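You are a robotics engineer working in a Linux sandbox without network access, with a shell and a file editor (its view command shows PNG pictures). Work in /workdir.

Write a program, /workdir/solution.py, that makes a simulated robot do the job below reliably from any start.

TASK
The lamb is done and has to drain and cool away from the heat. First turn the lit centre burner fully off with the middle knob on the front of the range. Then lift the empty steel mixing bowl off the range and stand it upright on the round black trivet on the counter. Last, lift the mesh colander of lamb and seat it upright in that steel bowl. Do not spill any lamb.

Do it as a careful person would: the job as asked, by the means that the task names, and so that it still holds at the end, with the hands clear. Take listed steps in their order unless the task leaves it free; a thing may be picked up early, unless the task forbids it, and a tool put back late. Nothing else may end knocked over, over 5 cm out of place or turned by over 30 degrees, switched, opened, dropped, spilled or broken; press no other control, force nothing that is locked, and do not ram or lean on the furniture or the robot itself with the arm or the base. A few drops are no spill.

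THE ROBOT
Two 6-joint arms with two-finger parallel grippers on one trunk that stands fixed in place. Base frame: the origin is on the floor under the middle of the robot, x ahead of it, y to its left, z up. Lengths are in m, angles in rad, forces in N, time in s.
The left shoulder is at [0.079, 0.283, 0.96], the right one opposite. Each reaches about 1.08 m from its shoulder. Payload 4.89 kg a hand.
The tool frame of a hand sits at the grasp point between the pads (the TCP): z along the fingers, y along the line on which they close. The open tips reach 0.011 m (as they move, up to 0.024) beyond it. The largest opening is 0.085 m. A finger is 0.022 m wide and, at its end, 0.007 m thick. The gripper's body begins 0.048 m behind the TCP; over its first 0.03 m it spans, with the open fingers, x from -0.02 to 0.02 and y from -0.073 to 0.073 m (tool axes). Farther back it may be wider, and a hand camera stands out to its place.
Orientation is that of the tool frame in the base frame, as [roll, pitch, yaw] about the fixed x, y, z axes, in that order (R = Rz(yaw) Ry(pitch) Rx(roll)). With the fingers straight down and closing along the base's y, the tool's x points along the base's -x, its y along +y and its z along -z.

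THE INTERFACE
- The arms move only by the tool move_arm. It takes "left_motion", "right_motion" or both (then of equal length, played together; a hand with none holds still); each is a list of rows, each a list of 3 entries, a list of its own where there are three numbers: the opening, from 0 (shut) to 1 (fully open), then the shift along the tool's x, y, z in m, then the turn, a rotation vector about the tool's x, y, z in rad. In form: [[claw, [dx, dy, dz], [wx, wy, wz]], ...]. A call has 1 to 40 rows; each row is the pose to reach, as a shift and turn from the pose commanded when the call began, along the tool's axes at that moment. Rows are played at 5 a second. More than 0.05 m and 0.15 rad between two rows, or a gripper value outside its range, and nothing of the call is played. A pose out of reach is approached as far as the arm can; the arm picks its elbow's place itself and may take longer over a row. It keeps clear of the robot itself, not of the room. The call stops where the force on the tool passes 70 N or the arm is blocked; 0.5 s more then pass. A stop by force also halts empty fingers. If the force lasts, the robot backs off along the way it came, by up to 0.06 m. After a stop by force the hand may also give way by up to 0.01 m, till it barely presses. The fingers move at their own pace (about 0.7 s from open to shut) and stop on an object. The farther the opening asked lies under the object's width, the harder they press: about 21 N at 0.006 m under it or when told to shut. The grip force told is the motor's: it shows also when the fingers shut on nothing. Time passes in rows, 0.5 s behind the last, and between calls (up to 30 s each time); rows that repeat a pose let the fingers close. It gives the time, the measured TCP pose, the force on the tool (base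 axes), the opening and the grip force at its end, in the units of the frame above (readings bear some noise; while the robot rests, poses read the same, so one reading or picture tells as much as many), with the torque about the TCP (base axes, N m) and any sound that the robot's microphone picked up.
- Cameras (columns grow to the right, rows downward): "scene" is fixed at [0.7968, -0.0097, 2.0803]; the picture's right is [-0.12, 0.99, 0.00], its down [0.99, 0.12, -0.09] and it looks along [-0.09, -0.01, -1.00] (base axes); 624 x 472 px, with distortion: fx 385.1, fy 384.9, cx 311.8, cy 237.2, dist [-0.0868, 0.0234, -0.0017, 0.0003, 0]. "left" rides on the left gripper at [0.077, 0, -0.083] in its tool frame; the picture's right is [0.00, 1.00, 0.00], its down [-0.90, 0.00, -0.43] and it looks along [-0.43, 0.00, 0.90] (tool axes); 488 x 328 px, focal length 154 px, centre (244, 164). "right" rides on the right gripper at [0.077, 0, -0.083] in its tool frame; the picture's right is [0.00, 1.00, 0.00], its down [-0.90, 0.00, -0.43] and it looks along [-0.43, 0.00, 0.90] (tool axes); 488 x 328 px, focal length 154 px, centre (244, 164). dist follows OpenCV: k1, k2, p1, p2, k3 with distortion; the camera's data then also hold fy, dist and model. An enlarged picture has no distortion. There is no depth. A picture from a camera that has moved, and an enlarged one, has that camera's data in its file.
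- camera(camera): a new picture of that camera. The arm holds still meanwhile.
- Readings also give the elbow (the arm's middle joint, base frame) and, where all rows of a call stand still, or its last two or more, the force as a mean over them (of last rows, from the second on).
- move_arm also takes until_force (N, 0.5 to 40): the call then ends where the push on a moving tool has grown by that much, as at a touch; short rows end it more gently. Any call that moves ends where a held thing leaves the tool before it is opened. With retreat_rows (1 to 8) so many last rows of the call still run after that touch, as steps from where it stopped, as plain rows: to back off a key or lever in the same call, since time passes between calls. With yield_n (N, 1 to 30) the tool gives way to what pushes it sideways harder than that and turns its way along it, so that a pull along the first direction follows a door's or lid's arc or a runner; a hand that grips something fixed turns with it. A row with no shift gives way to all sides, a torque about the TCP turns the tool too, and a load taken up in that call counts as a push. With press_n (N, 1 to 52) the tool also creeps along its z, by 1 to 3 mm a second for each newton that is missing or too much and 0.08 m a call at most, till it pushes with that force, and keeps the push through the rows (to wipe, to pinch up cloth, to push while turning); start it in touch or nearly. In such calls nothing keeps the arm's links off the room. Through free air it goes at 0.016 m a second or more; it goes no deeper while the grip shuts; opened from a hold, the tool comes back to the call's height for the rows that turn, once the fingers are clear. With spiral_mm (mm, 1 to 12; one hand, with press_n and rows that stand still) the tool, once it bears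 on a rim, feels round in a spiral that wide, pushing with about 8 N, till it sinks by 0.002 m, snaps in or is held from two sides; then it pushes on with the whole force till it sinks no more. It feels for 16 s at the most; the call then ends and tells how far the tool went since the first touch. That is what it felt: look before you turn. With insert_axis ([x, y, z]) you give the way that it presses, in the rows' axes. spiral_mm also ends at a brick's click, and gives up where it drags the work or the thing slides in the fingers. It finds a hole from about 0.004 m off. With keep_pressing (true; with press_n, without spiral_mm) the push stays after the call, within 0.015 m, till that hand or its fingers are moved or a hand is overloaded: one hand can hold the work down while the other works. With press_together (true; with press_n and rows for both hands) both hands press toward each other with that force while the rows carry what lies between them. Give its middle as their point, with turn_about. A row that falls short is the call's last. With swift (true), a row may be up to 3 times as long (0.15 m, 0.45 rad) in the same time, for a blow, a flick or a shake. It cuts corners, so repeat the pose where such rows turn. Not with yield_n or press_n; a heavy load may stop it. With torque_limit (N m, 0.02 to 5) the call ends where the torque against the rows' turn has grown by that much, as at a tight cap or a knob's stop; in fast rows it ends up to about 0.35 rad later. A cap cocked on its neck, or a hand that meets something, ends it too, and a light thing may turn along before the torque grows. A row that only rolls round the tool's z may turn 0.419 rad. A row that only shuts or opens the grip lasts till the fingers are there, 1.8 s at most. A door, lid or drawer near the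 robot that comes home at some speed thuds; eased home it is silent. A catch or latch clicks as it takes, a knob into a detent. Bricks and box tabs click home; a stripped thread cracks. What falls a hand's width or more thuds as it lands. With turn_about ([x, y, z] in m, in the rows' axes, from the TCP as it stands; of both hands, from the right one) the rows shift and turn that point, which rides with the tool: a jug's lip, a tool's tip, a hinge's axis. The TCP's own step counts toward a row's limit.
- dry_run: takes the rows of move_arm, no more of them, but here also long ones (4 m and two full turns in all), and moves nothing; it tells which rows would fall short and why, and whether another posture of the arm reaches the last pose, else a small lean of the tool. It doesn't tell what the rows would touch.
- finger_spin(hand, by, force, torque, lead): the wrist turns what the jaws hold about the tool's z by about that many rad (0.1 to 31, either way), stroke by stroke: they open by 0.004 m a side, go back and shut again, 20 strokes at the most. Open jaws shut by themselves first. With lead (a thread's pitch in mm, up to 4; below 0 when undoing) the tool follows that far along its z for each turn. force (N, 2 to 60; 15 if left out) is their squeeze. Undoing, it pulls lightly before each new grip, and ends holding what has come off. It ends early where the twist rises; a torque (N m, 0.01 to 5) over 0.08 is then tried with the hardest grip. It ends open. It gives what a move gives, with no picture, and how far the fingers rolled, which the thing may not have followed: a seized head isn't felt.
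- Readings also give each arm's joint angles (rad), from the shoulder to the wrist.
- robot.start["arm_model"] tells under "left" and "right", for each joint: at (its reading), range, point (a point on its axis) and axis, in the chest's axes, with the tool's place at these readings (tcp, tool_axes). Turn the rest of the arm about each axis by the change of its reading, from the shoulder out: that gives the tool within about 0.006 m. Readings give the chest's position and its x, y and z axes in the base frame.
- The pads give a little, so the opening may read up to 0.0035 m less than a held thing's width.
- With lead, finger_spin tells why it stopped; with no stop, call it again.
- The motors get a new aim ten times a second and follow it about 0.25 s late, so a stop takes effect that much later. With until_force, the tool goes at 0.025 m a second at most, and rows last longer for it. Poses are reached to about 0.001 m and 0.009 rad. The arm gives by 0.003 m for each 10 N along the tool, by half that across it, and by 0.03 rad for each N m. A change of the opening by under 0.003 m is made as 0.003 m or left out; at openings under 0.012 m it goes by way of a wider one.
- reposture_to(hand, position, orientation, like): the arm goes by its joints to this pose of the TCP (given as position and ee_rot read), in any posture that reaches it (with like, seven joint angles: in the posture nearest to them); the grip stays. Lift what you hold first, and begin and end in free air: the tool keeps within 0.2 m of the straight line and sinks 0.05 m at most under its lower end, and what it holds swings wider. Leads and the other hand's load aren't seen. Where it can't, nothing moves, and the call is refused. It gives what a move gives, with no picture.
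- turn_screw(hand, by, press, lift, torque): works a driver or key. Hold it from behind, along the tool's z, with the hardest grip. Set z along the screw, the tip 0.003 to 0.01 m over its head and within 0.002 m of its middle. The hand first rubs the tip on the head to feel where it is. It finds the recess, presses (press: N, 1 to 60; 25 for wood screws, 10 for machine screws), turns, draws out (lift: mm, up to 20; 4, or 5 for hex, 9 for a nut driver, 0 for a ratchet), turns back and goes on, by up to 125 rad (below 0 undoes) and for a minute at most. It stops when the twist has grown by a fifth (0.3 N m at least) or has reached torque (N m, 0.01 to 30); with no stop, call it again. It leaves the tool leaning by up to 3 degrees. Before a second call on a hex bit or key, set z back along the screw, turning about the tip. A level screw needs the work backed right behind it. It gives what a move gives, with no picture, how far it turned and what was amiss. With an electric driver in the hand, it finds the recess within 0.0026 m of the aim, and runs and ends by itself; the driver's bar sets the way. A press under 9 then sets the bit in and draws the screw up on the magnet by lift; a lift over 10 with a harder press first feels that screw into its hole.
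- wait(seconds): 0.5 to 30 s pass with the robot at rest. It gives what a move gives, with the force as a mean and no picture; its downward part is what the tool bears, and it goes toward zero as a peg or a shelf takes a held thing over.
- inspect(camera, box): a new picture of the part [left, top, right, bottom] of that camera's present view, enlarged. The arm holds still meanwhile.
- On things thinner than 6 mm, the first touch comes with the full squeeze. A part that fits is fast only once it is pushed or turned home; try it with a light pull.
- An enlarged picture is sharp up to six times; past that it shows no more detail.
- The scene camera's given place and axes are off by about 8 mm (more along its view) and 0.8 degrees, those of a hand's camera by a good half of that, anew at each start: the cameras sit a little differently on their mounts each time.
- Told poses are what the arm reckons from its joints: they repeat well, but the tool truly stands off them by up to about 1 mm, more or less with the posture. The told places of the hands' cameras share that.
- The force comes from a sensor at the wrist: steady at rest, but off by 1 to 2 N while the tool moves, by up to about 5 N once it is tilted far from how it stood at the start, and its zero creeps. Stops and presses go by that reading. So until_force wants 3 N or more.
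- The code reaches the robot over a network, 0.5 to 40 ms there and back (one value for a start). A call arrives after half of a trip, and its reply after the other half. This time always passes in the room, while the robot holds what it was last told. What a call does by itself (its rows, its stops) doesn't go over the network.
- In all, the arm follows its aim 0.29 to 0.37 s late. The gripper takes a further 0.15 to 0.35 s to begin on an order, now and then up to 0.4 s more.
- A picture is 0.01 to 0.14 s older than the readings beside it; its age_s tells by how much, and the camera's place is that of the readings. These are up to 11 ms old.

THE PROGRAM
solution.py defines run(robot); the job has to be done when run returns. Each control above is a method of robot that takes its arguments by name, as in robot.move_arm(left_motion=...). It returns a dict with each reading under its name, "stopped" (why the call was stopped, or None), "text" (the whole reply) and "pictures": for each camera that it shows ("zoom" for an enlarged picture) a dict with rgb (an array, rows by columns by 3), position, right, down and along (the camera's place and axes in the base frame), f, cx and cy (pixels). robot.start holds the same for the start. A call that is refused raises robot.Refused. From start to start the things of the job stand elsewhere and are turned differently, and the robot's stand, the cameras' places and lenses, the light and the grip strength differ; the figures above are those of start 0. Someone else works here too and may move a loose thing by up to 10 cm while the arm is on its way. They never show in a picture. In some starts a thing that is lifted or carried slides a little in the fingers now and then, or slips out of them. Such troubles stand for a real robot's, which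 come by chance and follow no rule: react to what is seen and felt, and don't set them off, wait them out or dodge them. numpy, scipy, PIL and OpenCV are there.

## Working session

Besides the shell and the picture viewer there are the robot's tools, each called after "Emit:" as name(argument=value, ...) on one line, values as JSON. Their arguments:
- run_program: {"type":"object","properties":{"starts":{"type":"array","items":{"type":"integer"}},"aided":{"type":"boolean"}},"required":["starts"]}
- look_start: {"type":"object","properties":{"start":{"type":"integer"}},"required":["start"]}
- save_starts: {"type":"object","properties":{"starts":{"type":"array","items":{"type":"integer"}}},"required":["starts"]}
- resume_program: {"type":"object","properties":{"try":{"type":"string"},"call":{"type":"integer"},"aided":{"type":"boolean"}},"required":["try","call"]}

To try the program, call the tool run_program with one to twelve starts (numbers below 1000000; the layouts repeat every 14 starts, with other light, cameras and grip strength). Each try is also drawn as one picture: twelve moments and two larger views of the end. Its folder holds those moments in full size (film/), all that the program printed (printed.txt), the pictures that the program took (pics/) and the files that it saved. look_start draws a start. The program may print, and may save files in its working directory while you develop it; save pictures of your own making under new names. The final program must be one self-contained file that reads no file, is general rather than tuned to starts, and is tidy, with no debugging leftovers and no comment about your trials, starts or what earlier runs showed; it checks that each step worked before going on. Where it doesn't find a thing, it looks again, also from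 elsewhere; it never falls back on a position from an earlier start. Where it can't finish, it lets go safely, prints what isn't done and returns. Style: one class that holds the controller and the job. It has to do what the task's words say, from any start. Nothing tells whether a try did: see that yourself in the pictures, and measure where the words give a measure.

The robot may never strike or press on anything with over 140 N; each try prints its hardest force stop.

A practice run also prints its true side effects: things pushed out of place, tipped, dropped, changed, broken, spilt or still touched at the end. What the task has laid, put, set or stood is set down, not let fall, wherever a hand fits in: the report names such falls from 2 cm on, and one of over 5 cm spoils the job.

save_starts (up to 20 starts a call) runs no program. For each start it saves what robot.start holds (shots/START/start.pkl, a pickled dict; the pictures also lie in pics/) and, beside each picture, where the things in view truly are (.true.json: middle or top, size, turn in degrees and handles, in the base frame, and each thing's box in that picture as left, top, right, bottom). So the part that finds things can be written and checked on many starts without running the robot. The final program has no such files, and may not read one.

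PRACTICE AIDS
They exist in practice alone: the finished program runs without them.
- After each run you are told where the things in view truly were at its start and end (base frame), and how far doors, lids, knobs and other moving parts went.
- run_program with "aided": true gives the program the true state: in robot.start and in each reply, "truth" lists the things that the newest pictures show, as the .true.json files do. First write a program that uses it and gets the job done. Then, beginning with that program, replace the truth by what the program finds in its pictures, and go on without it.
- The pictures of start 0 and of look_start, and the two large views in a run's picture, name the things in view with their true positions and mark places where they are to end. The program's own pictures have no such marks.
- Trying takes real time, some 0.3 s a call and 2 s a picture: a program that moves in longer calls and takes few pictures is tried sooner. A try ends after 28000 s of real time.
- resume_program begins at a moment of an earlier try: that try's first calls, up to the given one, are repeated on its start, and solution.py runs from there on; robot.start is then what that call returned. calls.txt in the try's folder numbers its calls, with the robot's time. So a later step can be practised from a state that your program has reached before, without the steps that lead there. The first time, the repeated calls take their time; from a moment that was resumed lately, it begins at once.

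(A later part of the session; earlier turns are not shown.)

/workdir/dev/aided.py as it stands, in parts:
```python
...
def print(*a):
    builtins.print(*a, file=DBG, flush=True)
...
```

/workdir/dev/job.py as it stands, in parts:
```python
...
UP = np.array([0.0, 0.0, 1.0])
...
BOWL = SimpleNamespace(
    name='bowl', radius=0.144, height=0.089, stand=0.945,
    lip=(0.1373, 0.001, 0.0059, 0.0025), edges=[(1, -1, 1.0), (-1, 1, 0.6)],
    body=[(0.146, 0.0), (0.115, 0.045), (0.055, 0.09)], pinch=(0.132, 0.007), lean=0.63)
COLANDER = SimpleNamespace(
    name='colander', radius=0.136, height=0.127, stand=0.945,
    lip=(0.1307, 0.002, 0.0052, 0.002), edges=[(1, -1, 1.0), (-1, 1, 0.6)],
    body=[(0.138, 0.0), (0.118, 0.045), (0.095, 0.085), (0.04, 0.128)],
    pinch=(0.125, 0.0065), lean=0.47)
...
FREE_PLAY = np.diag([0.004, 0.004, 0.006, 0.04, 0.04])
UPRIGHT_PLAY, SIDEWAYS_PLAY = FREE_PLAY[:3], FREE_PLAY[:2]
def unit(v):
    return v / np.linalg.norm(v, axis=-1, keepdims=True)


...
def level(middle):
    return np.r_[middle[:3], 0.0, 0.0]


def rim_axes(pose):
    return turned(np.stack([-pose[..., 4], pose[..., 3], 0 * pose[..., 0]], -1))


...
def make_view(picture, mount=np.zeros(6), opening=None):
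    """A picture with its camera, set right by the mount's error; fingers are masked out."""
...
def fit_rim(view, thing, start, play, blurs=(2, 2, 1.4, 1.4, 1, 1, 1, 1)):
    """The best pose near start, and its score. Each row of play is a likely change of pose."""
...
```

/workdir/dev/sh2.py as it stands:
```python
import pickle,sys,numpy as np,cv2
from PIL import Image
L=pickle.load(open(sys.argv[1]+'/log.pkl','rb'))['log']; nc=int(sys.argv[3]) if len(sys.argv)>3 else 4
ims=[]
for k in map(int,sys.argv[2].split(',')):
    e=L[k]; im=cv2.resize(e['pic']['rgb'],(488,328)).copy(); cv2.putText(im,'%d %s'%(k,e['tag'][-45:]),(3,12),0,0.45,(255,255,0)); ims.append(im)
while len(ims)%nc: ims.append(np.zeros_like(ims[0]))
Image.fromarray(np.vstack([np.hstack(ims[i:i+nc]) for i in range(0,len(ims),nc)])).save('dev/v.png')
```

Emit:
run_program(starts=[12,1,2,3,4,6,7,8], aided=true)

```text
start 12: the program ran to its end; ended at 241 s after 167 calls; force stops 0; side effects: none; picture: runs/017_start12/film.png
truly, at the start (base frame, m): centre burner knob middle [0.647, -0.294, 0.832], turned to 90.0 degrees (shut 0.0, open 165.0); steel mixing bowl middle [0.615, -0.574, 0.99], turned -135.0 degrees; trivet middle [0.221, -0.789, 0.929], turned 135.0 degrees; mesh colander middle [0.926, -0.249, 1.009], turned -135.0 degrees; bowl top [0.615, -0.574, 0.949], turned -135.0 degrees; large burner cap middle [0.624, -0.594, 0.908], turned -135.0 degrees; wooden spatula middle [0.675, -0.4, 0.949], turned 39.0 degrees; oven dial middle [0.418, -0.524, 0.832], turned to 0.0 degrees (shut 0.0, open 260.0); back right burner knob middle [0.478, -0.463, 0.832], turned to 0.0 degrees (shut 0.0, open 165.0); burner grate middle [0.706, -0.682, 0.916], turned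 -135.0 degrees; front right burner knob middle [0.538, -0.403, 0.832], turned to 0.0 degrees (shut 0.0, open 165.0); hollowed pepper middle [0.46, -0.905, 0.964], turned -135.0 degrees
truly, at the end (base frame, m): centre burner knob middle [0.647, -0.294, 0.832], turned to -0.0 degrees (shut 0.0, open 165.0); steel mixing bowl middle [0.218, -0.791, 0.983], turned -136.0 degrees; trivet middle [0.221, -0.789, 0.929], turned 135.0 degrees; mesh colander middle [0.219, -0.793, 1.006], turned -131.0 degrees; bowl top [0.218, -0.791, 0.942], turned -136.0 degrees; wooden spatula middle [0.675, -0.4, 0.949], turned 39.0 degrees; oven dial middle [0.418, -0.524, 0.832], turned to 0.0 degrees (shut 0.0, open 260.0); large burner cap middle [0.624, -0.594, 0.908], turned -135.0 degrees; back right burner knob middle [0.478, -0.463, 0.832], turned to 0.0 degrees (shut 0.0, open 165.0)
truly, parts that move: centre burner knob turns from 0 (shut) to 165 (open) degrees: 90 at the start, -0 to 90.4 on the way, -0 at the end; oven dial turns from 0 (shut) to 260 (open) degrees: 0 at the start, 0 to 0 on the way, 0 at the end; back right burner knob turns from 0 (shut) to 165 (open) degrees: 0 at the start, 0 to 0 on the way, 0 at the end; front right burner knob turns from 0 (shut) to 165 (open) degrees: 0 at the start, 0 to 0 on the way, 0 at the end; front left burner knob turns from 0 (shut) to 165 (open) degrees: 0 at the start, 0 to 0 on the way, 0 at the end; back left burner knob turns from 0 (shut) to 165 (open) degrees: 0 at the start, 0 to 0 on the way, 0 at the end; oven light knob turns from 0 (shut) to 90 (open) degrees: 0 at the start, 0 to 0 on the way, 0 at the end; oven door turns from 0 (shut) to 88 (open) degrees: -0 at the start, -0 to -0 on the way, -0 at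 the end
Done: the burner is off, and the colander sits in the bowl on the trivet.

start 1: the program ran to its end; ended at 289 s after 196 calls; force stops 0; side effects: none; picture: runs/017_start1/film.png
truly, at the start (base frame, m): centre burner knob middle [0.765, 0.2, 0.832], turned to 90.0 degrees (shut 0.0, open 165.0); steel mixing bowl middle [0.941, -0.021, 0.99], turned -90.0 degrees; trivet middle [0.819, -0.437, 0.929], turned 76.0 degrees; mesh colander middle [0.931, 0.429, 1.009], turned -90.0 degrees; bowl top [0.941, -0.021, 0.949], turned -90.0 degrees; wooden spatula middle [0.86, 0.144, 0.949], turned 84.0 degrees
truly, at the end (base frame, m): centre burner knob middle [0.765, 0.2, 0.832], turned to -0.0 degrees (shut 0.0, open 165.0); steel mixing bowl middle [0.825, -0.432, 0.983], turned -88.0 degrees; trivet middle [0.819, -0.437, 0.929], turned 76.0 degrees; mesh colander middle [0.819, -0.428, 1.006], turned -105.0 degrees; bowl top [0.825, -0.432, 0.942], turned -88.0 degrees
truly, parts that move: centre burner knob turns from 0 (shut) to 165 (open) degrees: 90 at the start, -0 to 90 on the way, -0 at the end; back left burner knob turns from 0 (shut) to 165 (open) degrees: 0 at the start, 0 to 0 on the way, 0 at the end; front left burner knob turns from 0 (shut) to 165 (open) degrees: 0 at the start, 0 to 0 on the way, 0 at the end; oven light knob turns from 0 (shut) to 90 (open) degrees: 0 at the start, 0 to 0 on the way, 0 at the end; front right burner knob turns from 0 (shut) to 165 (open) degrees: 0 at the start, 0 to 0 on the way, 0 at the end; back right burner knob turns from 0 (shut) to 165 (open) degrees: 0 at the start, 0 to 0 on the way, 0 at the end; oven dial turns from 0 (shut) to 260 (open) degrees: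 0 at the start, 0 to 0 on the way, 0 at the end; oven door turns from 0 (shut) to 88 (open) degrees: -0 at the start, -0 to -0 on the way, -0 at the end
Done: the burner is off, and the colander sits in the bowl on the trivet.

start 2: the program ran to its end; ended at 271 s after 193 calls; force stops 0; side effects: none; picture: runs/017_start2/film.png
truly, at the start (base frame, m): centre burner knob middle [0.715, 0.2, 0.832], turned to 90.0 degrees (shut 0.0, open 165.0); steel mixing bowl middle [0.891, -0.021, 0.99], turned -90.0 degrees; trivet middle [0.754, -0.382, 0.929], turned 37.0 degrees; mesh colander middle [0.881, 0.429, 1.009], turned -90.0 degrees; bowl top [0.891, -0.021, 0.949], turned -90.0 degrees; wooden spatula middle [0.81, 0.144, 0.949], turned 84.0 degrees; front left burner knob middle [0.715, 0.355, 0.832], turned to 0.0 degrees (shut 0.0, open 165.0)
truly, at the end (base frame, m): centre burner knob middle [0.715, 0.2, 0.832], turned to -0.0 degrees (shut 0.0, open 165.0); steel mixing bowl middle [0.756, -0.383, 0.983], turned -92.0 degrees; trivet middle [0.754, -0.382, 0.929], turned 37.0 degrees; mesh colander middle [0.755, -0.382, 1.006], turned -107.0 degrees; bowl top [0.756, -0.383, 0.942], turned -92.0 degrees
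truly, parts that move: centre burner knob turns from 0 (shut) to 165 (open) degrees: 90 at the start, -0 to 90 on the way, -0 at the end; front left burner knob turns from 0 (shut) to 165 (open) degrees: 0 at the start, 0 to 0 on the way, 0 at the end; back left burner knob turns from 0 (shut) to 165 (open) degrees: 0 at the start, 0 to 0 on the way, 0 at the end; oven light knob turns from 0 (shut) to 90 (open) degrees: 0 at the start, 0 to 0 on the way, 0 at the end; front right burner knob turns from 0 (shut) to 165 (open) degrees: 0 at the start, 0 to 0 on the way, 0 at the end; back right burner knob turns from 0 (shut) to 165 (open) degrees: 0 at the start, 0 to 0 on the way, 0 at the end; oven dial turns from 0 (shut) to 260 (open) degrees: 0 at the start, 0 to 0 on the way, 0 at the end; oven door turns from 0 (shut) to 88 (open) degrees: -0 at the start, -0 to -0 on the way, -0 at the end
Done: the burner is off, and the colander sits in the bowl on the trivet.

start 3: the program ran to its end; ended at 284 s after 196 calls; force stops 0; side effects: none; picture: runs/017_start3/film.png
truly, at the start (base frame, m): centre burner knob middle [0.765, 0.2, 0.832], turned to 90.0 degrees (shut 0.0, open 165.0); steel mixing bowl middle [0.941, -0.021, 0.99], turned -90.0 degrees; trivet middle [0.781, -0.436, 0.929], turned 150.0 degrees; mesh colander middle [0.931, 0.429, 1.009], turned -90.0 degrees; bowl top [0.941, -0.021, 0.949], turned -90.0 degrees
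truly, at the end (base frame, m): centre burner knob middle [0.765, 0.2, 0.832], turned to -0.0 degrees (shut 0.0, open 165.0); steel mixing bowl middle [0.794, -0.429, 0.983], turned -91.0 degrees; trivet middle [0.781, -0.436, 0.929], turned 150.0 degrees; mesh colander middle [0.789, -0.43, 1.006], turned -106.0 degrees; bowl top [0.794, -0.429, 0.942], turned -91.0 degrees
truly, parts that move: centre burner knob turns from 0 (shut) to 165 (open) degrees: 90 at the start, -0 to 90.8 on the way, -0 at the end; back left burner knob turns from 0 (shut) to 165 (open) degrees: 0 at the start, 0 to 0 on the way, 0 at the end; front left burner knob turns from 0 (shut) to 165 (open) degrees: 0 at the start, 0 to 0 on the way, 0 at the end; oven light knob turns from 0 (shut) to 90 (open) degrees: 0 at the start, 0 to 0 on the way, 0 at the end; front right burner knob turns from 0 (shut) to 165 (open) degrees: 0 at the start, 0 to 0 on the way, 0 at the end; back right burner knob turns from 0 (shut) to 165 (open) degrees: 0 at the start, 0 to 0 on the way, 0 at the end; oven dial turns from 0 (shut) to 260 (open) degrees: 0 at the start, 0 to 0 on the way, 0 at the end; oven door turns from 0 (shut) to 88 (open) degrees: -0 at the start, -0 to -0 on the way, -0 at the end
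Done: the burner is off, and the colander sits in the bowl on the trivet.

start 4: the program ran to its end; ended at 275 s after 196 calls; force stops 0; side effects: none; picture: runs/017_start4/film.png
truly, at the start (base frame, m): centre burner knob middle [0.715, 0.2, 0.832], turned to 90.0 degrees (shut 0.0, open 165.0); steel mixing bowl middle [0.891, -0.021, 0.99], turned -90.0 degrees; trivet middle [0.711, -0.379, 0.929], turned -94.0 degrees; mesh colander middle [0.881, 0.429, 1.009], turned -90.0 degrees; bowl top [0.891, -0.021, 0.949], turned -90.0 degrees; oven dial middle [0.715, -0.125, 0.832], turned to 0.0 degrees (shut 0.0, open 260.0); back right burner knob middle [0.715, -0.04, 0.832], turned to 0.0 degrees (shut 0.0, open 165.0); front right burner knob middle [0.715, 0.045, 0.832], turned to 0.0 degrees (shut 0.0, open 165.0)
truly, at the end (base frame, m): centre burner knob middle [0.715, 0.2, 0.832], turned to -0.0 degrees (shut 0.0, open 165.0); steel mixing bowl middle [0.713, -0.379, 0.983], turned -90.0 degrees; trivet middle [0.711, -0.379, 0.929], turned -94.0 degrees; mesh colander middle [0.714, -0.381, 1.006], turned -106.0 degrees; bowl top [0.713, -0.379, 0.942], turned -90.0 degrees
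truly, parts that move: centre burner knob turns from 0 (shut) to 165 (open) degrees: 90 at the start, -0 to 90.7 on the way, -0 at the end; oven dial turns from 0 (shut) to 260 (open) degrees: 0 at the start, 0 to 0 on the way, 0 at the end; back right burner knob turns from 0 (shut) to 165 (open) degrees: 0 at the start, 0 to 0 on the way, 0 at the end; front right burner knob turns from 0 (shut) to 165 (open) degrees: 0 at the start, 0 to 0 on the way, 0 at the end; back left burner knob turns from 0 (shut) to 165 (open) degrees: 0 at the start, 0 to 0 on the way, 0 at the end; front left burner knob turns from 0 (shut) to 165 (open) degrees: 0 at the start, 0 to 0 on the way, 0 at the end; oven light knob turns from 0 (shut) to 90 (open) degrees: 0 at the start, 0 to 0 on the way, 0 at the end; oven door turns from 0 (shut) to 88 (open) degrees: -0 at the start, -0 to -0 on the way, -0 at the end
Done: the burner is off, and the colander sits in the bowl on the trivet.

start 6: the program ran to its end; ended at 278 s after 193 calls; force stops 0; side effects: none; picture: runs/017_start6/film.png
truly, at the start (base frame, m): centre burner knob middle [0.766, 0.2, 0.832], turned to 90.0 degrees (shut 0.0, open 165.0); steel mixing bowl middle [0.941, -0.022, 0.99], turned -90.0 degrees; trivet middle [0.803, -0.319, 0.929], turned 44.0 degrees; mesh colander middle [0.931, 0.429, 1.009], turned -90.0 degrees; bowl top [0.941, -0.022, 0.949], turned -90.0 degrees
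truly, at the end (base frame, m): centre burner knob middle [0.766, 0.2, 0.832], turned to -0.0 degrees (shut 0.0, open 165.0); steel mixing bowl middle [0.797, -0.323, 0.983], turned -89.0 degrees; trivet middle [0.803, -0.319, 0.929], turned 44.0 degrees; mesh colander middle [0.786, -0.33, 1.006], turned -88.0 degrees; bowl top [0.797, -0.323, 0.942], turned -89.0 degrees
truly, parts that move: centre burner knob turns from 0 (shut) to 165 (open) degrees: 90 at the start, -0 to 91.1 on the way, -0 at the end; back left burner knob turns from 0 (shut) to 165 (open) degrees: 0 at the start, 0 to 0 on the way, 0 at the end; front left burner knob turns from 0 (shut) to 165 (open) degrees: 0 at the start, 0 to 0 on the way, 0 at the end; oven light knob turns from 0 (shut) to 90 (open) degrees: 0 at the start, 0 to 0 on the way, 0 at the end; front right burner knob turns from 0 (shut) to 165 (open) degrees: 0 at the start, 0 to 0 on the way, 0 at the end; back right burner knob turns from 0 (shut) to 165 (open) degrees: 0 at the start, 0 to 0 on the way, 0 at the end; oven dial turns from 0 (shut) to 260 (open) degrees: 0 at the start, 0 to 0 on the way, 0 at the end; oven door turns from 0 (shut) to 88 (open) degrees: -0 at the start, -0 to -0 on the way, -0 at the end
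Done: the burner is off, and the colander sits in the bowl on the trivet.

start 7: the program ran to its end; ended at 290 s after 199 calls; force stops 0; side effects: none; picture: runs/017_start7/film.png
truly, at the start (base frame, m): centre burner knob middle [0.766, 0.2, 0.832], turned to 90.0 degrees (shut 0.0, open 165.0); steel mixing bowl middle [0.941, -0.022, 0.99], turned -90.0 degrees; trivet middle [0.797, -0.491, 0.929], turned -40.0 degrees; mesh colander middle [0.931, 0.429, 1.009], turned -90.0 degrees; bowl top [0.941, -0.022, 0.949], turned -90.0 degrees
truly, at the end (base frame, m): centre burner knob middle [0.766, 0.2, 0.832], turned to -0.0 degrees (shut 0.0, open 165.0); steel mixing bowl middle [0.796, -0.491, 0.983], turned -90.0 degrees; trivet middle [0.797, -0.491, 0.929], turned -40.0 degrees; mesh colander middle [0.796, -0.49, 1.006], turned -107.0 degrees; bowl top [0.796, -0.491, 0.942], turned -90.0 degrees
truly, parts that move: centre burner knob turns from 0 (shut) to 165 (open) degrees: 90 at the start, -0 to 91.4 on the way, -0 at the end; back left burner knob turns from 0 (shut) to 165 (open) degrees: 0 at the start, 0 to 0 on the way, 0 at the end; front left burner knob turns from 0 (shut) to 165 (open) degrees: 0 at the start, 0 to 0 on the way, 0 at the end; oven light knob turns from 0 (shut) to 90 (open) degrees: 0 at the start, 0 to 0 on the way, 0 at the end; front right burner knob turns from 0 (shut) to 165 (open) degrees: 0 at the start, 0 to 0 on the way, 0 at the end; back right burner knob turns from 0 (shut) to 165 (open) degrees: 0 at the start, 0 to 0 on the way, 0 at the end; oven dial turns from 0 (shut) to 260 (open) degrees: 0 at the start, 0 to 0 on the way, 0 at the end; oven door turns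 from 0 (shut) to 88 (open) degrees: -0 at the start, -0 to -0 on the way, -0 at the end
Done: the burner is off, and the colander sits in the bowl on the trivet.

start 8: the program ran to its end; ended at 275 s after 193 calls; force stops 0; side effects: none; picture: runs/017_start8/film.png
truly, at the start (base frame, m): centre burner knob middle [0.715, 0.15, 0.832], turned to 90.0 degrees (shut 0.0, open 165.0); steel mixing bowl middle [0.891, -0.071, 0.99], turned -90.0 degrees; trivet middle [0.752, -0.459, 0.929], turned -71.0 degrees; mesh colander middle [0.881, 0.379, 1.009], turned -90.0 degrees; bowl top [0.891, -0.071, 0.949], turned -90.0 degrees; front left burner knob middle [0.715, 0.305, 0.832], turned to 0.0 degrees (shut 0.0, open 165.0); wooden spatula middle [0.81, 0.094, 0.949], turned 84.0 degrees
truly, at the end (base frame, m): centre burner knob middle [0.715, 0.15, 0.832], turned to -0.0 degrees (shut 0.0, open 165.0); steel mixing bowl middle [0.754, -0.462, 0.983], turned -91.0 degrees; trivet middle [0.752, -0.459, 0.929], turned -71.0 degrees; mesh colander middle [0.753, -0.462, 1.006], turned -105.0 degrees; bowl top [0.754, -0.462, 0.942], turned -91.0 degrees
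truly, parts that move: centre burner knob turns from 0 (shut) to 165 (open) degrees: 90 at the start, -0 to 90 on the way, -0 at the end; front left burner knob turns from 0 (shut) to 165 (open) degrees: 0 at the start, 0 to 0 on the way, 0 at the end; back left burner knob turns from 0 (shut) to 165 (open) degrees: 0 at the start, 0 to 0 on the way, 0 at the end; oven light knob turns from 0 (shut) to 90 (open) degrees: 0 at the start, 0 to 0 on the way, 0 at the end; front right burner knob turns from 0 (shut) to 165 (open) degrees: 0 at the start, 0 to 0 on the way, 0 at the end; back right burner knob turns from 0 (shut) to 165 (open) degrees: 0 at the start, 0 to 0 on the way, 0 at the end; oven dial turns from 0 (shut) to 260 (open) degrees: 0 at the start, 0 to 0 on the way, 0 at the end; oven door turns from 0 (shut) to 88 (open) degrees: -0 at the start, -0 to -0 on the way, -0 at the end
Done: the burner is off, and the colander sits in the bowl on the trivet.
```

```bash
cd /workdir; python dev/sm.py 017; grep -v "^#.* pic " runs/017_start3/dbg.txt | cut -c1-170 | sed -n 10,36p; echo; grep -v "^#.* pic " runs/017_start6/dbg.txt | cut -c1-170 | tail -28
```

```text
017_start1 sight xy15 z-2..7 t1 held xy5 z-2..1 t9 minsc 0.43 r-bow b0 w9.2 miss4 l-col b-36 w10.4 r-col b36 w15.1 miss2 END t=288.6 cpu 16.4
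017_start12 sight xy6 z-2..1 t0 held xy7 z-1..2 t1 minsc 0.62 r-bow b60 w8.1 miss2 r-col b15 w10.7 miss3 END t=240.7 cpu 14.3
017_start2 sight xy6 z-3..4 t1 held xy5 z-3..1 t5 minsc 0.53 r-bow b0 w9.3 miss3 l-col b-36 w10.2 r-col b36 w11.5 miss3 END t=271.4 cpu 16.3
017_start3 sight xy11 z-3..7 t1 held xy4 z-2..3 t5 minsc 0.38 r-bow b0 w9.2 miss2 l-col b-36 w10.8 r-col b36 w13.5 miss-1 END t=283.8 cpu 16.7
017_start4 sight xy12 z-8..0 t0 held xy6 z-3..2 t1 minsc 0.52 r-bow b0 w9.2 miss1 l-col b-36 w12.0 r-col b36 w10.8 miss4 END t=275.1 cpu 16.6
017_start6 sight xy6 z-3..4 t1 held xy7 z-3..-1 t3 minsc 0.57 r-bow b0 w9.2 miss-2 l-col b-36 w10.9 r-col b36 w10.4 miss2 END t=278.2 cpu 16.5
017_start7 sight xy7 z-2..2 t2 held xy8 z-3..3 t3 minsc 0.59 r-bow b0 w9.2 miss1 l-col b-36 w11.2 r-col b36 w11.2 miss3 END t=290.1 cpu 16.7
017_start8 sight xy5 z-2..5 t1 held xy5 z-3..2 t2 minsc 0.51 r-bow b0 w9.4 miss4 l-col b-36 w10.8 r-col b36 w11.2 miss1 END t=274.9 cpu 16.5
     bar_angle 0
     flame_area 0.0
     find_mount [-0.2 -1.  -1.2  0.7 -2.7  1. ]
     find_rim trivet n=1 [ 0.7824 -0.4354  0.9354] lean 0.0 ERR [ 1.4  0.6 -2.6] (tilt 0) score 0.87
     find_near trivet [ 0.7824 -0.4354  0.9354] lean 0.0 ERR [ 1.4  0.6 -2.6] (tilt 0) score 0.87
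     find_rim bowl n=1 [ 0.9389 -0.0204  1.0325] lean 0.0 ERR [-2.1  0.6 -2. ] (tilt 0) score 0.89
     find_near bowl [ 0.9388 -0.0204  1.0326] lean 0.0 ERR [-2.2  0.6 -1.9] (tilt 0) score 0.89
     find_rim bowl n=1 [ 0.9413 -0.0224  1.0327] lean 0.0 ERR [ 0.3 -1.4 -1.8] (tilt 0) score 0.83
     find_near bowl [ 0.9415 -0.0225  1.0326] lean 0.0 ERR [ 0.5 -1.5 -1.9] (tilt 0) score 0.83
     fit_held bowl [ 0.9417 -0.0236  1.0348] lean 0.9 ERR [ 0.3 -1.3 -0.7] (tilt 1) score 0.84; believed score 0.44 shift [  0.  -1.   2. -14.  -7.]
     pick right bowl ease 0.58 bearing 0 roll 1 end 0 w 0.0092 empty 0.1
     fit_held bowl [ 0.9398 -0.0234  1.0513] lean 0.6 ERR [-1.7 -0.2 -0.2] (tilt 1) score 0.79; believed score 0.59 shift [-2.  1. -0. 13.  9.]
     watch right F [0.9, 0.8, -4.2] T [-0.1, 0.45, -0.08] w 0.0092 g 19.2 -> [ 0.9398 -0.0234  1.0513] lean 0.6 ERR [-1.7 -0.2 -0.2] (tilt 1)
     fit_held bowl [ 0.9228 -0.0222  1.082 ] lean 1.3 ERR [ 1.6  0.4 -2.5] (tilt 1) score 0.75; believed score 0.68 shift [  3.   0.  -2.  -8. -10.]
     watch right F [1.0, 0.5, -4.0] T [-0.05, 0.48, -0.05] w 0.0092 g 19.1 -> [ 0.9197 -0.0227  1.0836] lean 0.6 ERR [-1.8 -0.5 -0.9] (tilt 1)
     fit_held bowl [ 0.8538 -0.2281  1.0829] lean 1.6 ERR [ 1.7  1.7 -1.5] (tilt 1) score 0.74; believed score 0.51 shift [  3.   1.  -1.  -8. -19.]
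     watch right F [0.7, 0.4, -4.0] T [-0.04, 0.43, -0.04] w 0.0092 g 18.9 -> [ 0.8538 -0.2281  1.0829] lean 1.6 ERR [ 1.7  1.7 -1.5] (tilt 1)
     fit_held bowl [ 0.7811 -0.4357  1.085 ] lean 1.7 ERR [ 1.1  1.1 -0.5] (tilt 1) score 0.59; believed score 0.45 shift [-1. -1.  1. -1. -0.]
     watch right F [0.6, 0.6, -3.2] T [-0.07, 0.5, -0.05] w 0.0092 g 18.7 -> [ 0.7818 -0.4352  1.084 ] lean 1.6 ERR [ 1.7  1.6 -1.5] (tilt 1)
     find_rim trivet n=1 [ 0.7941 -0.4291  0.9354] lean 0.0 ERR [13.1  6.9 -2.6] (tilt 0) score 0.57
     fit_held bowl [ 0.795  -0.4299  1.0398] lean 2.0 ERR [ 3.1  0.2 -0.7] (tilt 1) score 0.73; believed score 0.62 shift [ 1. -1.  1. -4. -5.]
     watch right F [0.8, 0.4, -3.2] T [-0.02, 0.52, -0.03] w 0.0092 g 18.9 -> [ 0.7943 -0.4293  1.039 ] lean 1.6 ERR [ 2.2  0.5 -1.5] (tilt 1)
#107 t=152.8 STOP stand_bowl>deliver>lower>move right stopped in row 8 (right hand): the force on the tool changed by as much as was asked; the commanded pose now lies on
     lower miss 0.0024 F [1.6, -0.5, -1.6]
     find_rim bowl n=1 [ 0.7955 -0.4283  1.0249] lean 1.9 ERR [ 2.8  1.4 -2.5] (tilt 0) score 0.81
     find_near bowl [ 0.7915 -0.4276  1.0279] lean 0.0 ERR [-2.5  1.4  0.4] (tilt 0) score 0.79
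     find_rim colander n=1 [0.9395 0.4278 1.0651] lean 0.0 ERR [ 8.5 -1.2 -7.4] (tilt 0) score 0.58

     fit_held colander [ 0.9333 -0.0233  1.1678] lean 2.2 ERR [ 5.1 -2.7 -3.7] (tilt 1) score 0.60; believed score 0.47 shift [ 1. -1. -2. -4. -1.]
     watch left F [-0.8, 1.3, -3.1] T [0.11, 0.29, -0.02] w 0.0104 g 22.4 -> [ 0.9319 -0.0227  1.1695] lean 2.0 ERR [ 3.4 -2.2 -2. ] (tilt 1)
     fit_held colander [ 0.9274 -0.0223  1.0858] lean 1.7 ERR [-1.  -1.5 -0.6] (tilt 1) score 0.68; believed score 0.56 shift [-3.  1.  2. 14. -3.]
     watch left F [-0.2, 0.3, -3.0] T [0.24, 0.36, 0.02] w 0.0104 g 22.8 -> [ 0.9307 -0.023   1.084 ] lean 2.0 ERR [ 3.2 -2.5 -2.5] (tilt 1)
     find_rim colander n=1 [ 0.9291 -0.0189  1.0849] lean 2.0 ERR [ 1.6  1.6 -0.5] (tilt 1) score 0.71
     find_near colander [ 0.9274 -0.0193  1.0891] lean 0.0 ERR [-1.6 -0.3  3.6] (tilt 1) score 0.70
     find_rim colander n=1 [ 0.9235 -0.0177  1.0897] lean 0.0 ERR [-5.5  1.3  4.2] (tilt 1) score 0.70
     find_near colander [ 0.9293 -0.0195  1.0854] lean 2.2 ERR [ 0.7  2.  -0. ] (tilt 1) score 0.83
     fit_held colander [ 0.9304 -0.0163  1.0865] lean 3.4 ERR [ 1.5  3.9 -0.9] (tilt 2) score 0.72; believed score 0.33 shift [  1.   3.   1. -25. -11.]
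     pick right colander ease 0.48 bearing 36 roll 1 end 40 w 0.0104 empty 0.9
     fit_held colander [ 0.9327 -0.0153  1.0846] lean 3.8 ERR [ 3.5  5.4 -1.8] (tilt 2) score 0.75; believed score 0.70 shift [  2.   1.  -1.  -3. -10.]
     watch right F [0.4, -0.7, 0.4] T [-0.23, 0.4, 0.04] w 0.0104 g 21.5 -> [ 0.9311 -0.0163  1.0855] lean 3.2 ERR [ 1.8  3.8 -0.9] (tilt 2)
     fit_held colander [ 0.9318 -0.0177  1.1033] lean 3.9 ERR [ 2.9  3.  -1.1] (tilt 3) score 0.70; believed score 0.69 shift [ 2. -1. -0.  4. -1.]
     watch right F [0.6, -0.2, -3.4] T [-0.28, 0.41, 0.05] w 0.0104 g 21.6 -> [ 0.9301 -0.0166  1.1036] lean 3.9 ERR [ 1.4  4.1 -0.8] (tilt 3)
     fit_held colander [ 0.9146 -0.0155  1.1776] lean 1.2 ERR [ 7.3  6.6 -3.9] (tilt 1) score 0.70; believed score 0.68 shift [  4.   1.  -3.  -9. -14.]
     watch right F [0.5, -0.4, -3.3] T [-0.24, 0.4, 0.03] w 0.0104 g 21.9 -> [ 0.9103 -0.0167  1.1802] lean 0.2 ERR [ 2.4  4.5 -1.3] (tilt 1)
     fit_held colander [ 0.8557 -0.1679  1.1806] lean 0.4 ERR [ 2.3  4.  -0.9] (tilt 1) score 0.60; believed score 0.66 shift [ 0. -0.  0.  4.  2.]
     watch right F [0.2, -0.2, -3.3] T [-0.27, 0.37, 0.01] w 0.0104 g 21.4 -> [ 0.8552 -0.1675  1.1804] lean 0.1 ERR [ 2.1  4.5 -1.1] (tilt 1)
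     fit_held colander [ 0.8036 -0.3179  1.1796] lean 0.7 ERR [ 4.   4.7 -1.9] (tilt 1) score 0.66; believed score 0.49 shift [ 3.  0. -1.  9. -7.]
     watch right F [0.2, -0.2, -3.5] T [-0.29, 0.36, 0.0] w 0.0104 g 21.5 -> [ 0.8036 -0.3179  1.1796] lean 0.7 ERR [ 4.   4.7 -1.9] (tilt 1)
     find_rim bowl n=1 [ 0.7992 -0.3184  1.0253] lean 0.0 ERR [-1.8  0.6 -2.2] (tilt 0) score 0.74
     fit_held colander [ 0.8013 -0.3193  1.0814] lean 1.2 ERR [ 7.   5.  -3.1] (tilt 1) score 0.57; believed score 0.57 shift [  2.  -1.  -1.  -5. -11.]
     watch right F [0.6, -0.5, -2.7] T [-0.27, 0.42, 0.06] w 0.0104 g 21.8 -> [ 0.7994 -0.3184  1.0822] lean 0.7 ERR [ 4.8  5.2 -2.3] (tilt 1)
#185 t=263.7 STOP seat_colander>deliver>lower>move right stopped in row 8 (right hand): the force on the tool changed by as much as was asked; the commanded pose now lies
     lower miss 0.0024 F [1.0, 0.4, -2.0]
     find_rim colander n=1 [ 0.7869 -0.3279  1.0688] lean 0.8 ERR [ 0.3  2.7 -0.7] (tilt 0) score 0.76
     find_near colander [ 0.7864 -0.328   1.0694] lean 0.0 ERR [ 0.4  2.  -0.1] (tilt 0) score 0.75
END t=278.2 cpu 16.5
```

```bash
cd /workdir; grep -v "^#.* pic " runs/017_start1/dbg.txt | cut -c1-170 | tail -30 | head -18; grep -n "pic" runs/017_start3/dbg.txt | sed -n 24,50p | cut -c1-100; for k in 1 3 4; do grep -B2 -E "find_near.*ERR \[ ?-?(1[0-9]|[89])\.|find_near.*ERR \[[ 0-9.-]{4,6} +-?(1[0-9]|[89])\." runs/017_start$k/dbg.txt | cut -c1-150; done
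```

```text
     fit_held colander [ 0.9304 -0.0226  1.1686] lean 1.9 ERR [ 6.2 -4.5 -3.9] (tilt 1) score 0.59; believed score 0.47 shift [ 3. -1. -2. -6.  1.]
     watch left F [0.0, 3.0, -4.3] T [-0.18, 0.33, -0.13] w 0.0104 g 22.3 -> [ 0.9278 -0.0213  1.1708] lean 1.7 ERR [ 3.2 -3.2 -1.7] (tilt 1)
     fit_held colander [ 0.9296 -0.0233  1.0821] lean 1.7 ERR [ 5.1 -5.4 -4.4] (tilt 1) score 0.61; believed score 0.53 shift [ 2. -1. -2. -3.  4.]
     watch left F [0.3, 2.2, -4.0] T [-0.08, 0.36, -0.1] w 0.0104 g 22.4 -> [ 0.9278 -0.0218  1.0841] lean 1.7 ERR [ 3.2 -3.7 -2.4] (tilt 1)
     find_rim colander n=1 [ 0.9254 -0.0178  1.0855] lean 1.7 ERR [0.8 0.4 0. ] (tilt 1) score 0.72
     find_near colander [ 0.9242 -0.0177  1.0894] lean 0.0 ERR [-1.8 -0.7  3.9] (tilt 1) score 0.71
     find_rim colander n=1 [ 0.921  -0.0165  1.0896] lean 0.0 ERR [-5.   0.5  4.1] (tilt 1) score 0.75
     find_near colander [ 0.9144 -0.0207  1.092 ] lean 0.0 ERR [-11.6  -3.7   6.5] (tilt 1) score 0.77
     find_rim colander n=1 [ 0.912  -0.0218  1.0927] lean 0.0 ERR [-14.   -4.8   7.2] (tilt 1) score 0.77
     find_near colander [ 0.9117 -0.0219  1.0929] lean 0.0 ERR [-14.3  -4.9   7.4] (tilt 1) score 0.77
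     fit_held colander [ 0.9208 -0.0248  1.0875] lean 1.7 ERR [-1.6 -2.   3.1] (tilt 2) score 0.74; believed score 0.37 shift [  9.  -3.  -5.  -9. -28.]
     pick right colander ease 0.60 bearing 36 roll 1 end 20 w 0.0151 empty -0.2
     fit_held colander [ 0.9132 -0.0109  1.0771] lean 8.2 ERR [0.3 0.8 0.2] (tilt 8) score 0.71; believed score 0.06 shift [ -5.  14. -10. 124. -65.]
     watch right F [-0.7, -1.5, 0.2] T [0.12, -0.05, 0.08] w 0.0140 g 20.7 -> [ 0.9132 -0.0109  1.0771] lean 8.2 ERR [0.3 0.8 0.2] (tilt 8)
     fit_held colander [ 0.9127 -0.0086  1.0848] lean 9.4 ERR [0.8 1.7 1.2] (tilt 9) score 0.66; believed score 0.09 shift [-1.  3. -7. 45. 39.]
     watch right F [-0.6, -1.5, -4.3] T [-0.11, 0.23, 0.0] w 0.0128 g 23.7 -> [ 0.9127 -0.0086  1.0848] lean 9.4 ERR [0.8 1.7 1.2] (tilt 9)
     fit_held colander [ 0.896  -0.0102  1.1798] lean 0.9 ERR [4.5 1.7 0.3] (tilt 0) score 0.72; believed score 0.55 shift [  3.  -1.  -1.  -9. -13.]
     watch right F [-0.1, -1.4, -4.6] T [-0.12, 0.28, 0.05] w 0.0128 g 22.9 -> [ 0.896  -0.0102  1.1798] lean 0.9 ERR [4.5 1.7 0.3] (tilt 0)
36:#77 t=113.3 pic 23 right stand_bowl>sight
39:#80 t=118.0 pic 24 right stand_bowl>pick>sight
42:#83 t=121.1 pic 25 right stand_bowl>pick>sight
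45:#89 t=130.8 pic 26 right stand_bowl>pick
47:     pick right bowl ease 0.58 bearing 0 roll 1 end 0 w 0.0092 empty 0.1
48:#92 t=133.2 pic 27 right stand_bowl>lift>watch
51:#95 t=136.0 pic 28 right stand_bowl>lift>watch
54:#98 t=140.3 pic 29 right stand_bowl>deliver>travel>watch
57:#101 t=144.5 pic 30 right stand_bowl>deliver>travel>watch
61:#105 t=149.5 pic 31 right stand_bowl>deliver>lower>watch
66:#114 t=162.5 pic 32 right stand_bowl>deliver>sight
69:#117 t=167.7 pic 33 scene seat_colander
72:#120 t=175.2 pic 34 left seat_colander>hand_over>pick>sight
76:#123 t=178.2 pic 35 left seat_colander>hand_over>pick>sight
79:#129 t=187.2 pic 36 left seat_colander>hand_over>pick
81:     pick left colander ease 0.49 bearing -36 roll -1 end -36 w 0.0108 empty 0.3
82:#132 t=189.6 pic 37 left seat_colander>hand_over>lift>watch
85:#135 t=193.4 pic 38 left seat_colander>hand_over>lift>watch
88:#138 t=197.4 pic 39 left seat_colander>hand_over>travel>watch
91:#141 t=201.0 pic 40 left seat_colander>hand_over>travel>watch
94:#144 t=204.6 pic 41 left seat_colander>hand_over>travel>watch
97:#147 t=210.0 pic 42 left seat_colander>hand_over>watch
100:#150 t=215.9 pic 43 right seat_colander>hand_over>pick>sight
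103:#153 t=219.0 pic 44 right seat_colander>hand_over>pick>sight
106:#156 t=222.0 pic 45 right seat_colander>hand_over>pick>sight
109:#162 t=231.2 pic 46 right seat_colander>hand_over>pick
111:     pick right colander ease 0.58 bearing 36 roll 1 end 20 w 0.0135 empty 0.9
#153 t=219.9 pic 44 right seat_colander>hand_over>pick>sight
     find_rim colander n=1 [ 0.921  -0.0165  1.0896] lean 0.0 ERR [-5.   0.5  4.1] (tilt 1) score 0.75
     find_near colander [ 0.9144 -0.0207  1.092 ] lean 0.0 ERR [-11.6  -3.7   6.5] (tilt 1) score 0.77
#156 t=223.0 pic 45 right seat_colander>hand_over>pick>sight
     find_rim colander n=1 [ 0.912  -0.0218  1.0927] lean 0.0 ERR [-14.   -4.8   7.2] (tilt 1) score 0.77
     find_near colander [ 0.9117 -0.0219  1.0929] lean 0.0 ERR [-14.3  -4.9   7.4] (tilt 1) score 0.77
#153 t=219.0 pic 44 right seat_colander>hand_over>pick>sight
     find_rim colander n=1 [ 0.9212 -0.0222  1.0875] lean 0.0 ERR [-8.8 -3.2  6. ] (tilt 1) score 0.73
     find_near colander [ 0.9208 -0.0224  1.0876] lean 0.0 ERR [-9.2 -3.4  6.1] (tilt 1) score 0.74
#156 t=222.0 pic 45 right seat_colander>hand_over>pick>sight
     find_rim colander n=1 [ 0.9201 -0.0227  1.0883] lean 0.0 ERR [-9.9 -3.7  6.8] (tilt 1) score 0.75
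     find_near colander [ 0.9201 -0.0227  1.0883] lean 0.0 ERR [-9.9 -3.7  6.8] (tilt 1) score 0.75
#123 t=171.7 pic 35 left seat_colander>hand_over>pick>sight
     find_rim colander n=1 [0.8979 0.4387 1.0727] lean 0.0 ERR [16.9  9.7  0.2] (tilt 0) score 0.55
     find_near colander [0.89   0.4274 1.0644] lean 2.8 ERR [11. -4. -8.] (tilt 0) score 0.78
```

```bash
cd /workdir; cat > dev/ds.py <<'EOF'
import pickle,glob,time,sys
exec(open('/workdir/dev/job.py').read())
np.set_printoptions(precision=1,suppress=True,linewidth=190)
NAME={'bowl':'steel mixing bowl','colander':'mesh colander','trivet':'trivet'}
def true_pose(th,e):
    t=e['truth'][NAME[th.name]]; c=np.array(t['centre'])
    if th is COLANDER and t['tilt']>0:
        H=np.array(t['handles']); a=unit(H[0]-H[1]); u=H.mean(0)-c; u=unit(u-a*(u@a)); return np.r_[c+u*0.0635,u[:2]]
    return level(c+UP*th.height/2)
def load(*pats):
    for f in sorted(sum([glob.glob('/workdir/runs/%s*/log.pkl'%p) for p in pats],[])):
        D=pickle.load(open(f,'rb'))
        for k,e in enumerate(D['log']):
            h=e['cam']; e['run']=f.split('/')[-2]; e['k']=k
            if h!='scene':
                e['tool']=np.array(e['state'][h+'_position']),Rotation.from_euler('xyz',e['state'][h+'_ee_rot']).as_matrix()
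                e['view']=lambda e=e,h=h,D=D: make_view(e['pic'],D['mount'].get(h,np.zeros(6)),None if e['zoom'] else e['state'][h+'_grip_width'])
            yield e
EOF
cat > dev/t18.py <<'EOF'
exec(open('dev/ds.py').read())
R={}
rng=np.random.default_rng(1)
for e in load('014','017'):
    tag=e['tag']
    if not tag.endswith('sight') or tag=='stand_bowl>sight': continue
    th=BOWL if 'bowl' in tag else COLANDER; P=true_pose(th,e); v=e['view']()
    hi='high' if e['tool'][0][2]-P[2]>0.08 else 'low'
    key=(th.name,hi,'held' if (e['cam']=='right' and 'hand_over' in tag) else 'free')
    out=unit((e['tool'][0]-P[:3])*[1,1,0]); B=np.c_[out,np.cross(UP,out),UP]
    st=level(P[:3]+rng.normal(0,0.002,3))
    for nm,play in (('level',UPRIGHT_PLAY),('free',FREE_PLAY),('tilt.015',np.diag([.004,.004,.006,.015,.015])),('tight',np.diag([.001,.001,.0015,.01,.01]))):
        p,s=fit_rim(v,th,st,play)
        g=lambda q:q[:3]+rim_axes(q)@out*0.13
        R.setdefault(key+(nm,),[]).append(np.r_[(g(p)-g(P))@B*1e3,np.degrees(np.linalg.norm(p[3:]-P[3:])),s*10])
for k,E in sorted(R.items()):
    E=np.array(E); print(k,len(E),'mean',E.mean(0),'sd',E.std(0),'max',abs(E).max(0)[:4],'minsc',E[:,4].min().round(1))
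EOF
python dev/t18.py; python dev/sh2.py runs/017_start3 30,43,44 3
```

```text
('bowl', 'high', 'free', 'free') 24 mean [ 0.2  0.4 -2.3  1.   8.4] sd [1.9 1.6 2.6 0.4 0.6] max [5.1 6.  6.3 2. ] minsc 6.6
('bowl', 'high', 'free', 'level') 24 mean [ 0.5 -0.3 -1.5  0.   8.2] sd [2.1 1.6 1.4 0.  0.7] max [4.6 3.7 3.4 0. ] minsc 6.1
('bowl', 'high', 'free', 'tight') 24 mean [ 0.1  0.  -2.1  0.6  8.2] sd [1.5 1.7 1.5 0.4 0.8] max [3.3 5.  4.5 1.8] minsc 4.8
('bowl', 'high', 'free', 'tilt.015') 24 mean [ 0.2  0.2 -2.1  0.7  8.3] sd [2.  1.4 1.7 0.3 0.6] max [5.4 4.9 5.1 1.2] minsc 6.0
('bowl', 'low', 'free', 'free') 12 mean [ 1.3  0.3 -1.   0.6  8.2] sd [1.9 1.3 2.4 0.2 0.2] max [3.4 3.6 7.1 1. ] minsc 7.7
('bowl', 'low', 'free', 'level') 12 mean [ 0.6  1.  -1.1  0.   8.1] sd [1.4 1.1 1.7 0.  0.3] max [3.6 4.  5.7 0. ] minsc 7.3
('bowl', 'low', 'free', 'tight') 12 mean [ 0.7  0.6 -1.1  0.5  8.2] sd [1.4 1.  1.5 0.2 0.3] max [2.9 2.6 4.4 0.9] minsc 7.5
('bowl', 'low', 'free', 'tilt.015') 12 mean [ 1.8  0.2 -0.8  0.6  8.3] sd [2.1 1.4 2.1 0.2 0.2] max [5.  3.7 6.9 0.9] minsc 7.7
('colander', 'high', 'free', 'free') 28 mean [-2.  -0.4 -2.9  1.2  7.5] sd [1.9 1.7 3.8 0.6 0.3] max [ 5.2  5.3 12.3  3.1] minsc 6.8
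('colander', 'high', 'free', 'level') 28 mean [-1.  -0.5 -1.3  0.   7.3] sd [1.5 1.9 1.4 0.  0.4] max [5.9 6.8 3.9 0. ] minsc 5.9
('colander', 'high', 'free', 'tight') 28 mean [-1.  -0.2 -0.6  0.7  7.3] sd [1.1 1.4 2.1 0.3 0.4] max [3.4 2.9 4.9 1.2] minsc 6.0
('colander', 'high', 'free', 'tilt.015') 28 mean [-1.6 -0.5 -2.3  0.8  7.5] sd [1.7 1.4 2.3 0.3 0.4] max [4.6 3.8 6.4 1.5] minsc 6.3
('colander', 'high', 'held', 'free') 9 mean [-0.5 -0.4  1.6  0.8  7.8] sd [0.7 0.9 2.1 0.2 0.2] max [1.9 2.3 4.3 1.1] minsc 7.4
('colander', 'high', 'held', 'level') 9 mean [-0.1 -1.   3.3  1.   7.2] sd [1.  0.9 2.6 0.5 0.5] max [2.4 2.4 6.1 1.6] minsc 6.5
('colander', 'high', 'held', 'tight') 9 mean [-0.9 -0.4  0.2  0.9  7.5] sd [0.6 0.9 3.  0.5 0.4] max [2.1 1.8 5.3 1.8] minsc 6.8
('colander', 'high', 'held', 'tilt.015') 9 mean [-0.5 -0.5  1.8  0.7  7.8] sd [0.7 0.9 1.9 0.2 0.2] max [2.  2.3 4.3 1.1] minsc 7.4
('colander', 'low', 'free', 'free') 16 mean [-2.5 -0.2 -3.6  1.2  7.5] sd [1.6 1.7 4.  0.4 0.6] max [4.4 4.5 8.6 2. ] minsc 5.6
('colander', 'low', 'free', 'level') 16 mean [ 0.4  0.7 -0.5  0.   7.3] sd [2.9 2.1 1.7 0.  0.3] max [4.7 5.2 3.4 0. ] minsc 6.6
('colander', 'low', 'free', 'tight') 16 mean [-0.3  0.6 -1.7  0.7  7.5] sd [1.1 1.3 2.1 0.2 0.3] max [2.  3.3 5.9 1.2] minsc 6.8
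('colander', 'low', 'free', 'tilt.015') 16 mean [-1.7  0.  -3.1  1.   7.6] sd [1.7 1.9 2.8 0.3 0.4] max [3.6 4.7 7.6 1.5] minsc 7.1
('colander', 'low', 'held', 'free') 11 mean [-1.  -0.4 -1.3  0.8  8.2] sd [1.7 1.1 1.6 0.4 0.1] max [3.6 2.5 5.  1.4] minsc 8.0
('colander', 'low', 'held', 'level') 11 mean [ 3.3 -3.5  5.4  1.   7.5] sd [2.4 1.4 2.7 0.5 0.5] max [7.8 5.7 8.8 1.7] minsc 6.6
('colander', 'low', 'held', 'tight') 11 mean [ 0.1 -1.3  0.1  0.6  7.8] sd [1.6 0.7 2.  0.5 0.6] max [3.4 2.5 3.4 2. ] minsc 6.1
('colander', 'low', 'held', 'tilt.015') 11 mean [ 0.1 -0.8  0.1  0.6  8.2] sd [1.6 1.1 1.  0.3 0.1] max [3.2 2.7 1.8 1. ] minsc 8.0
```

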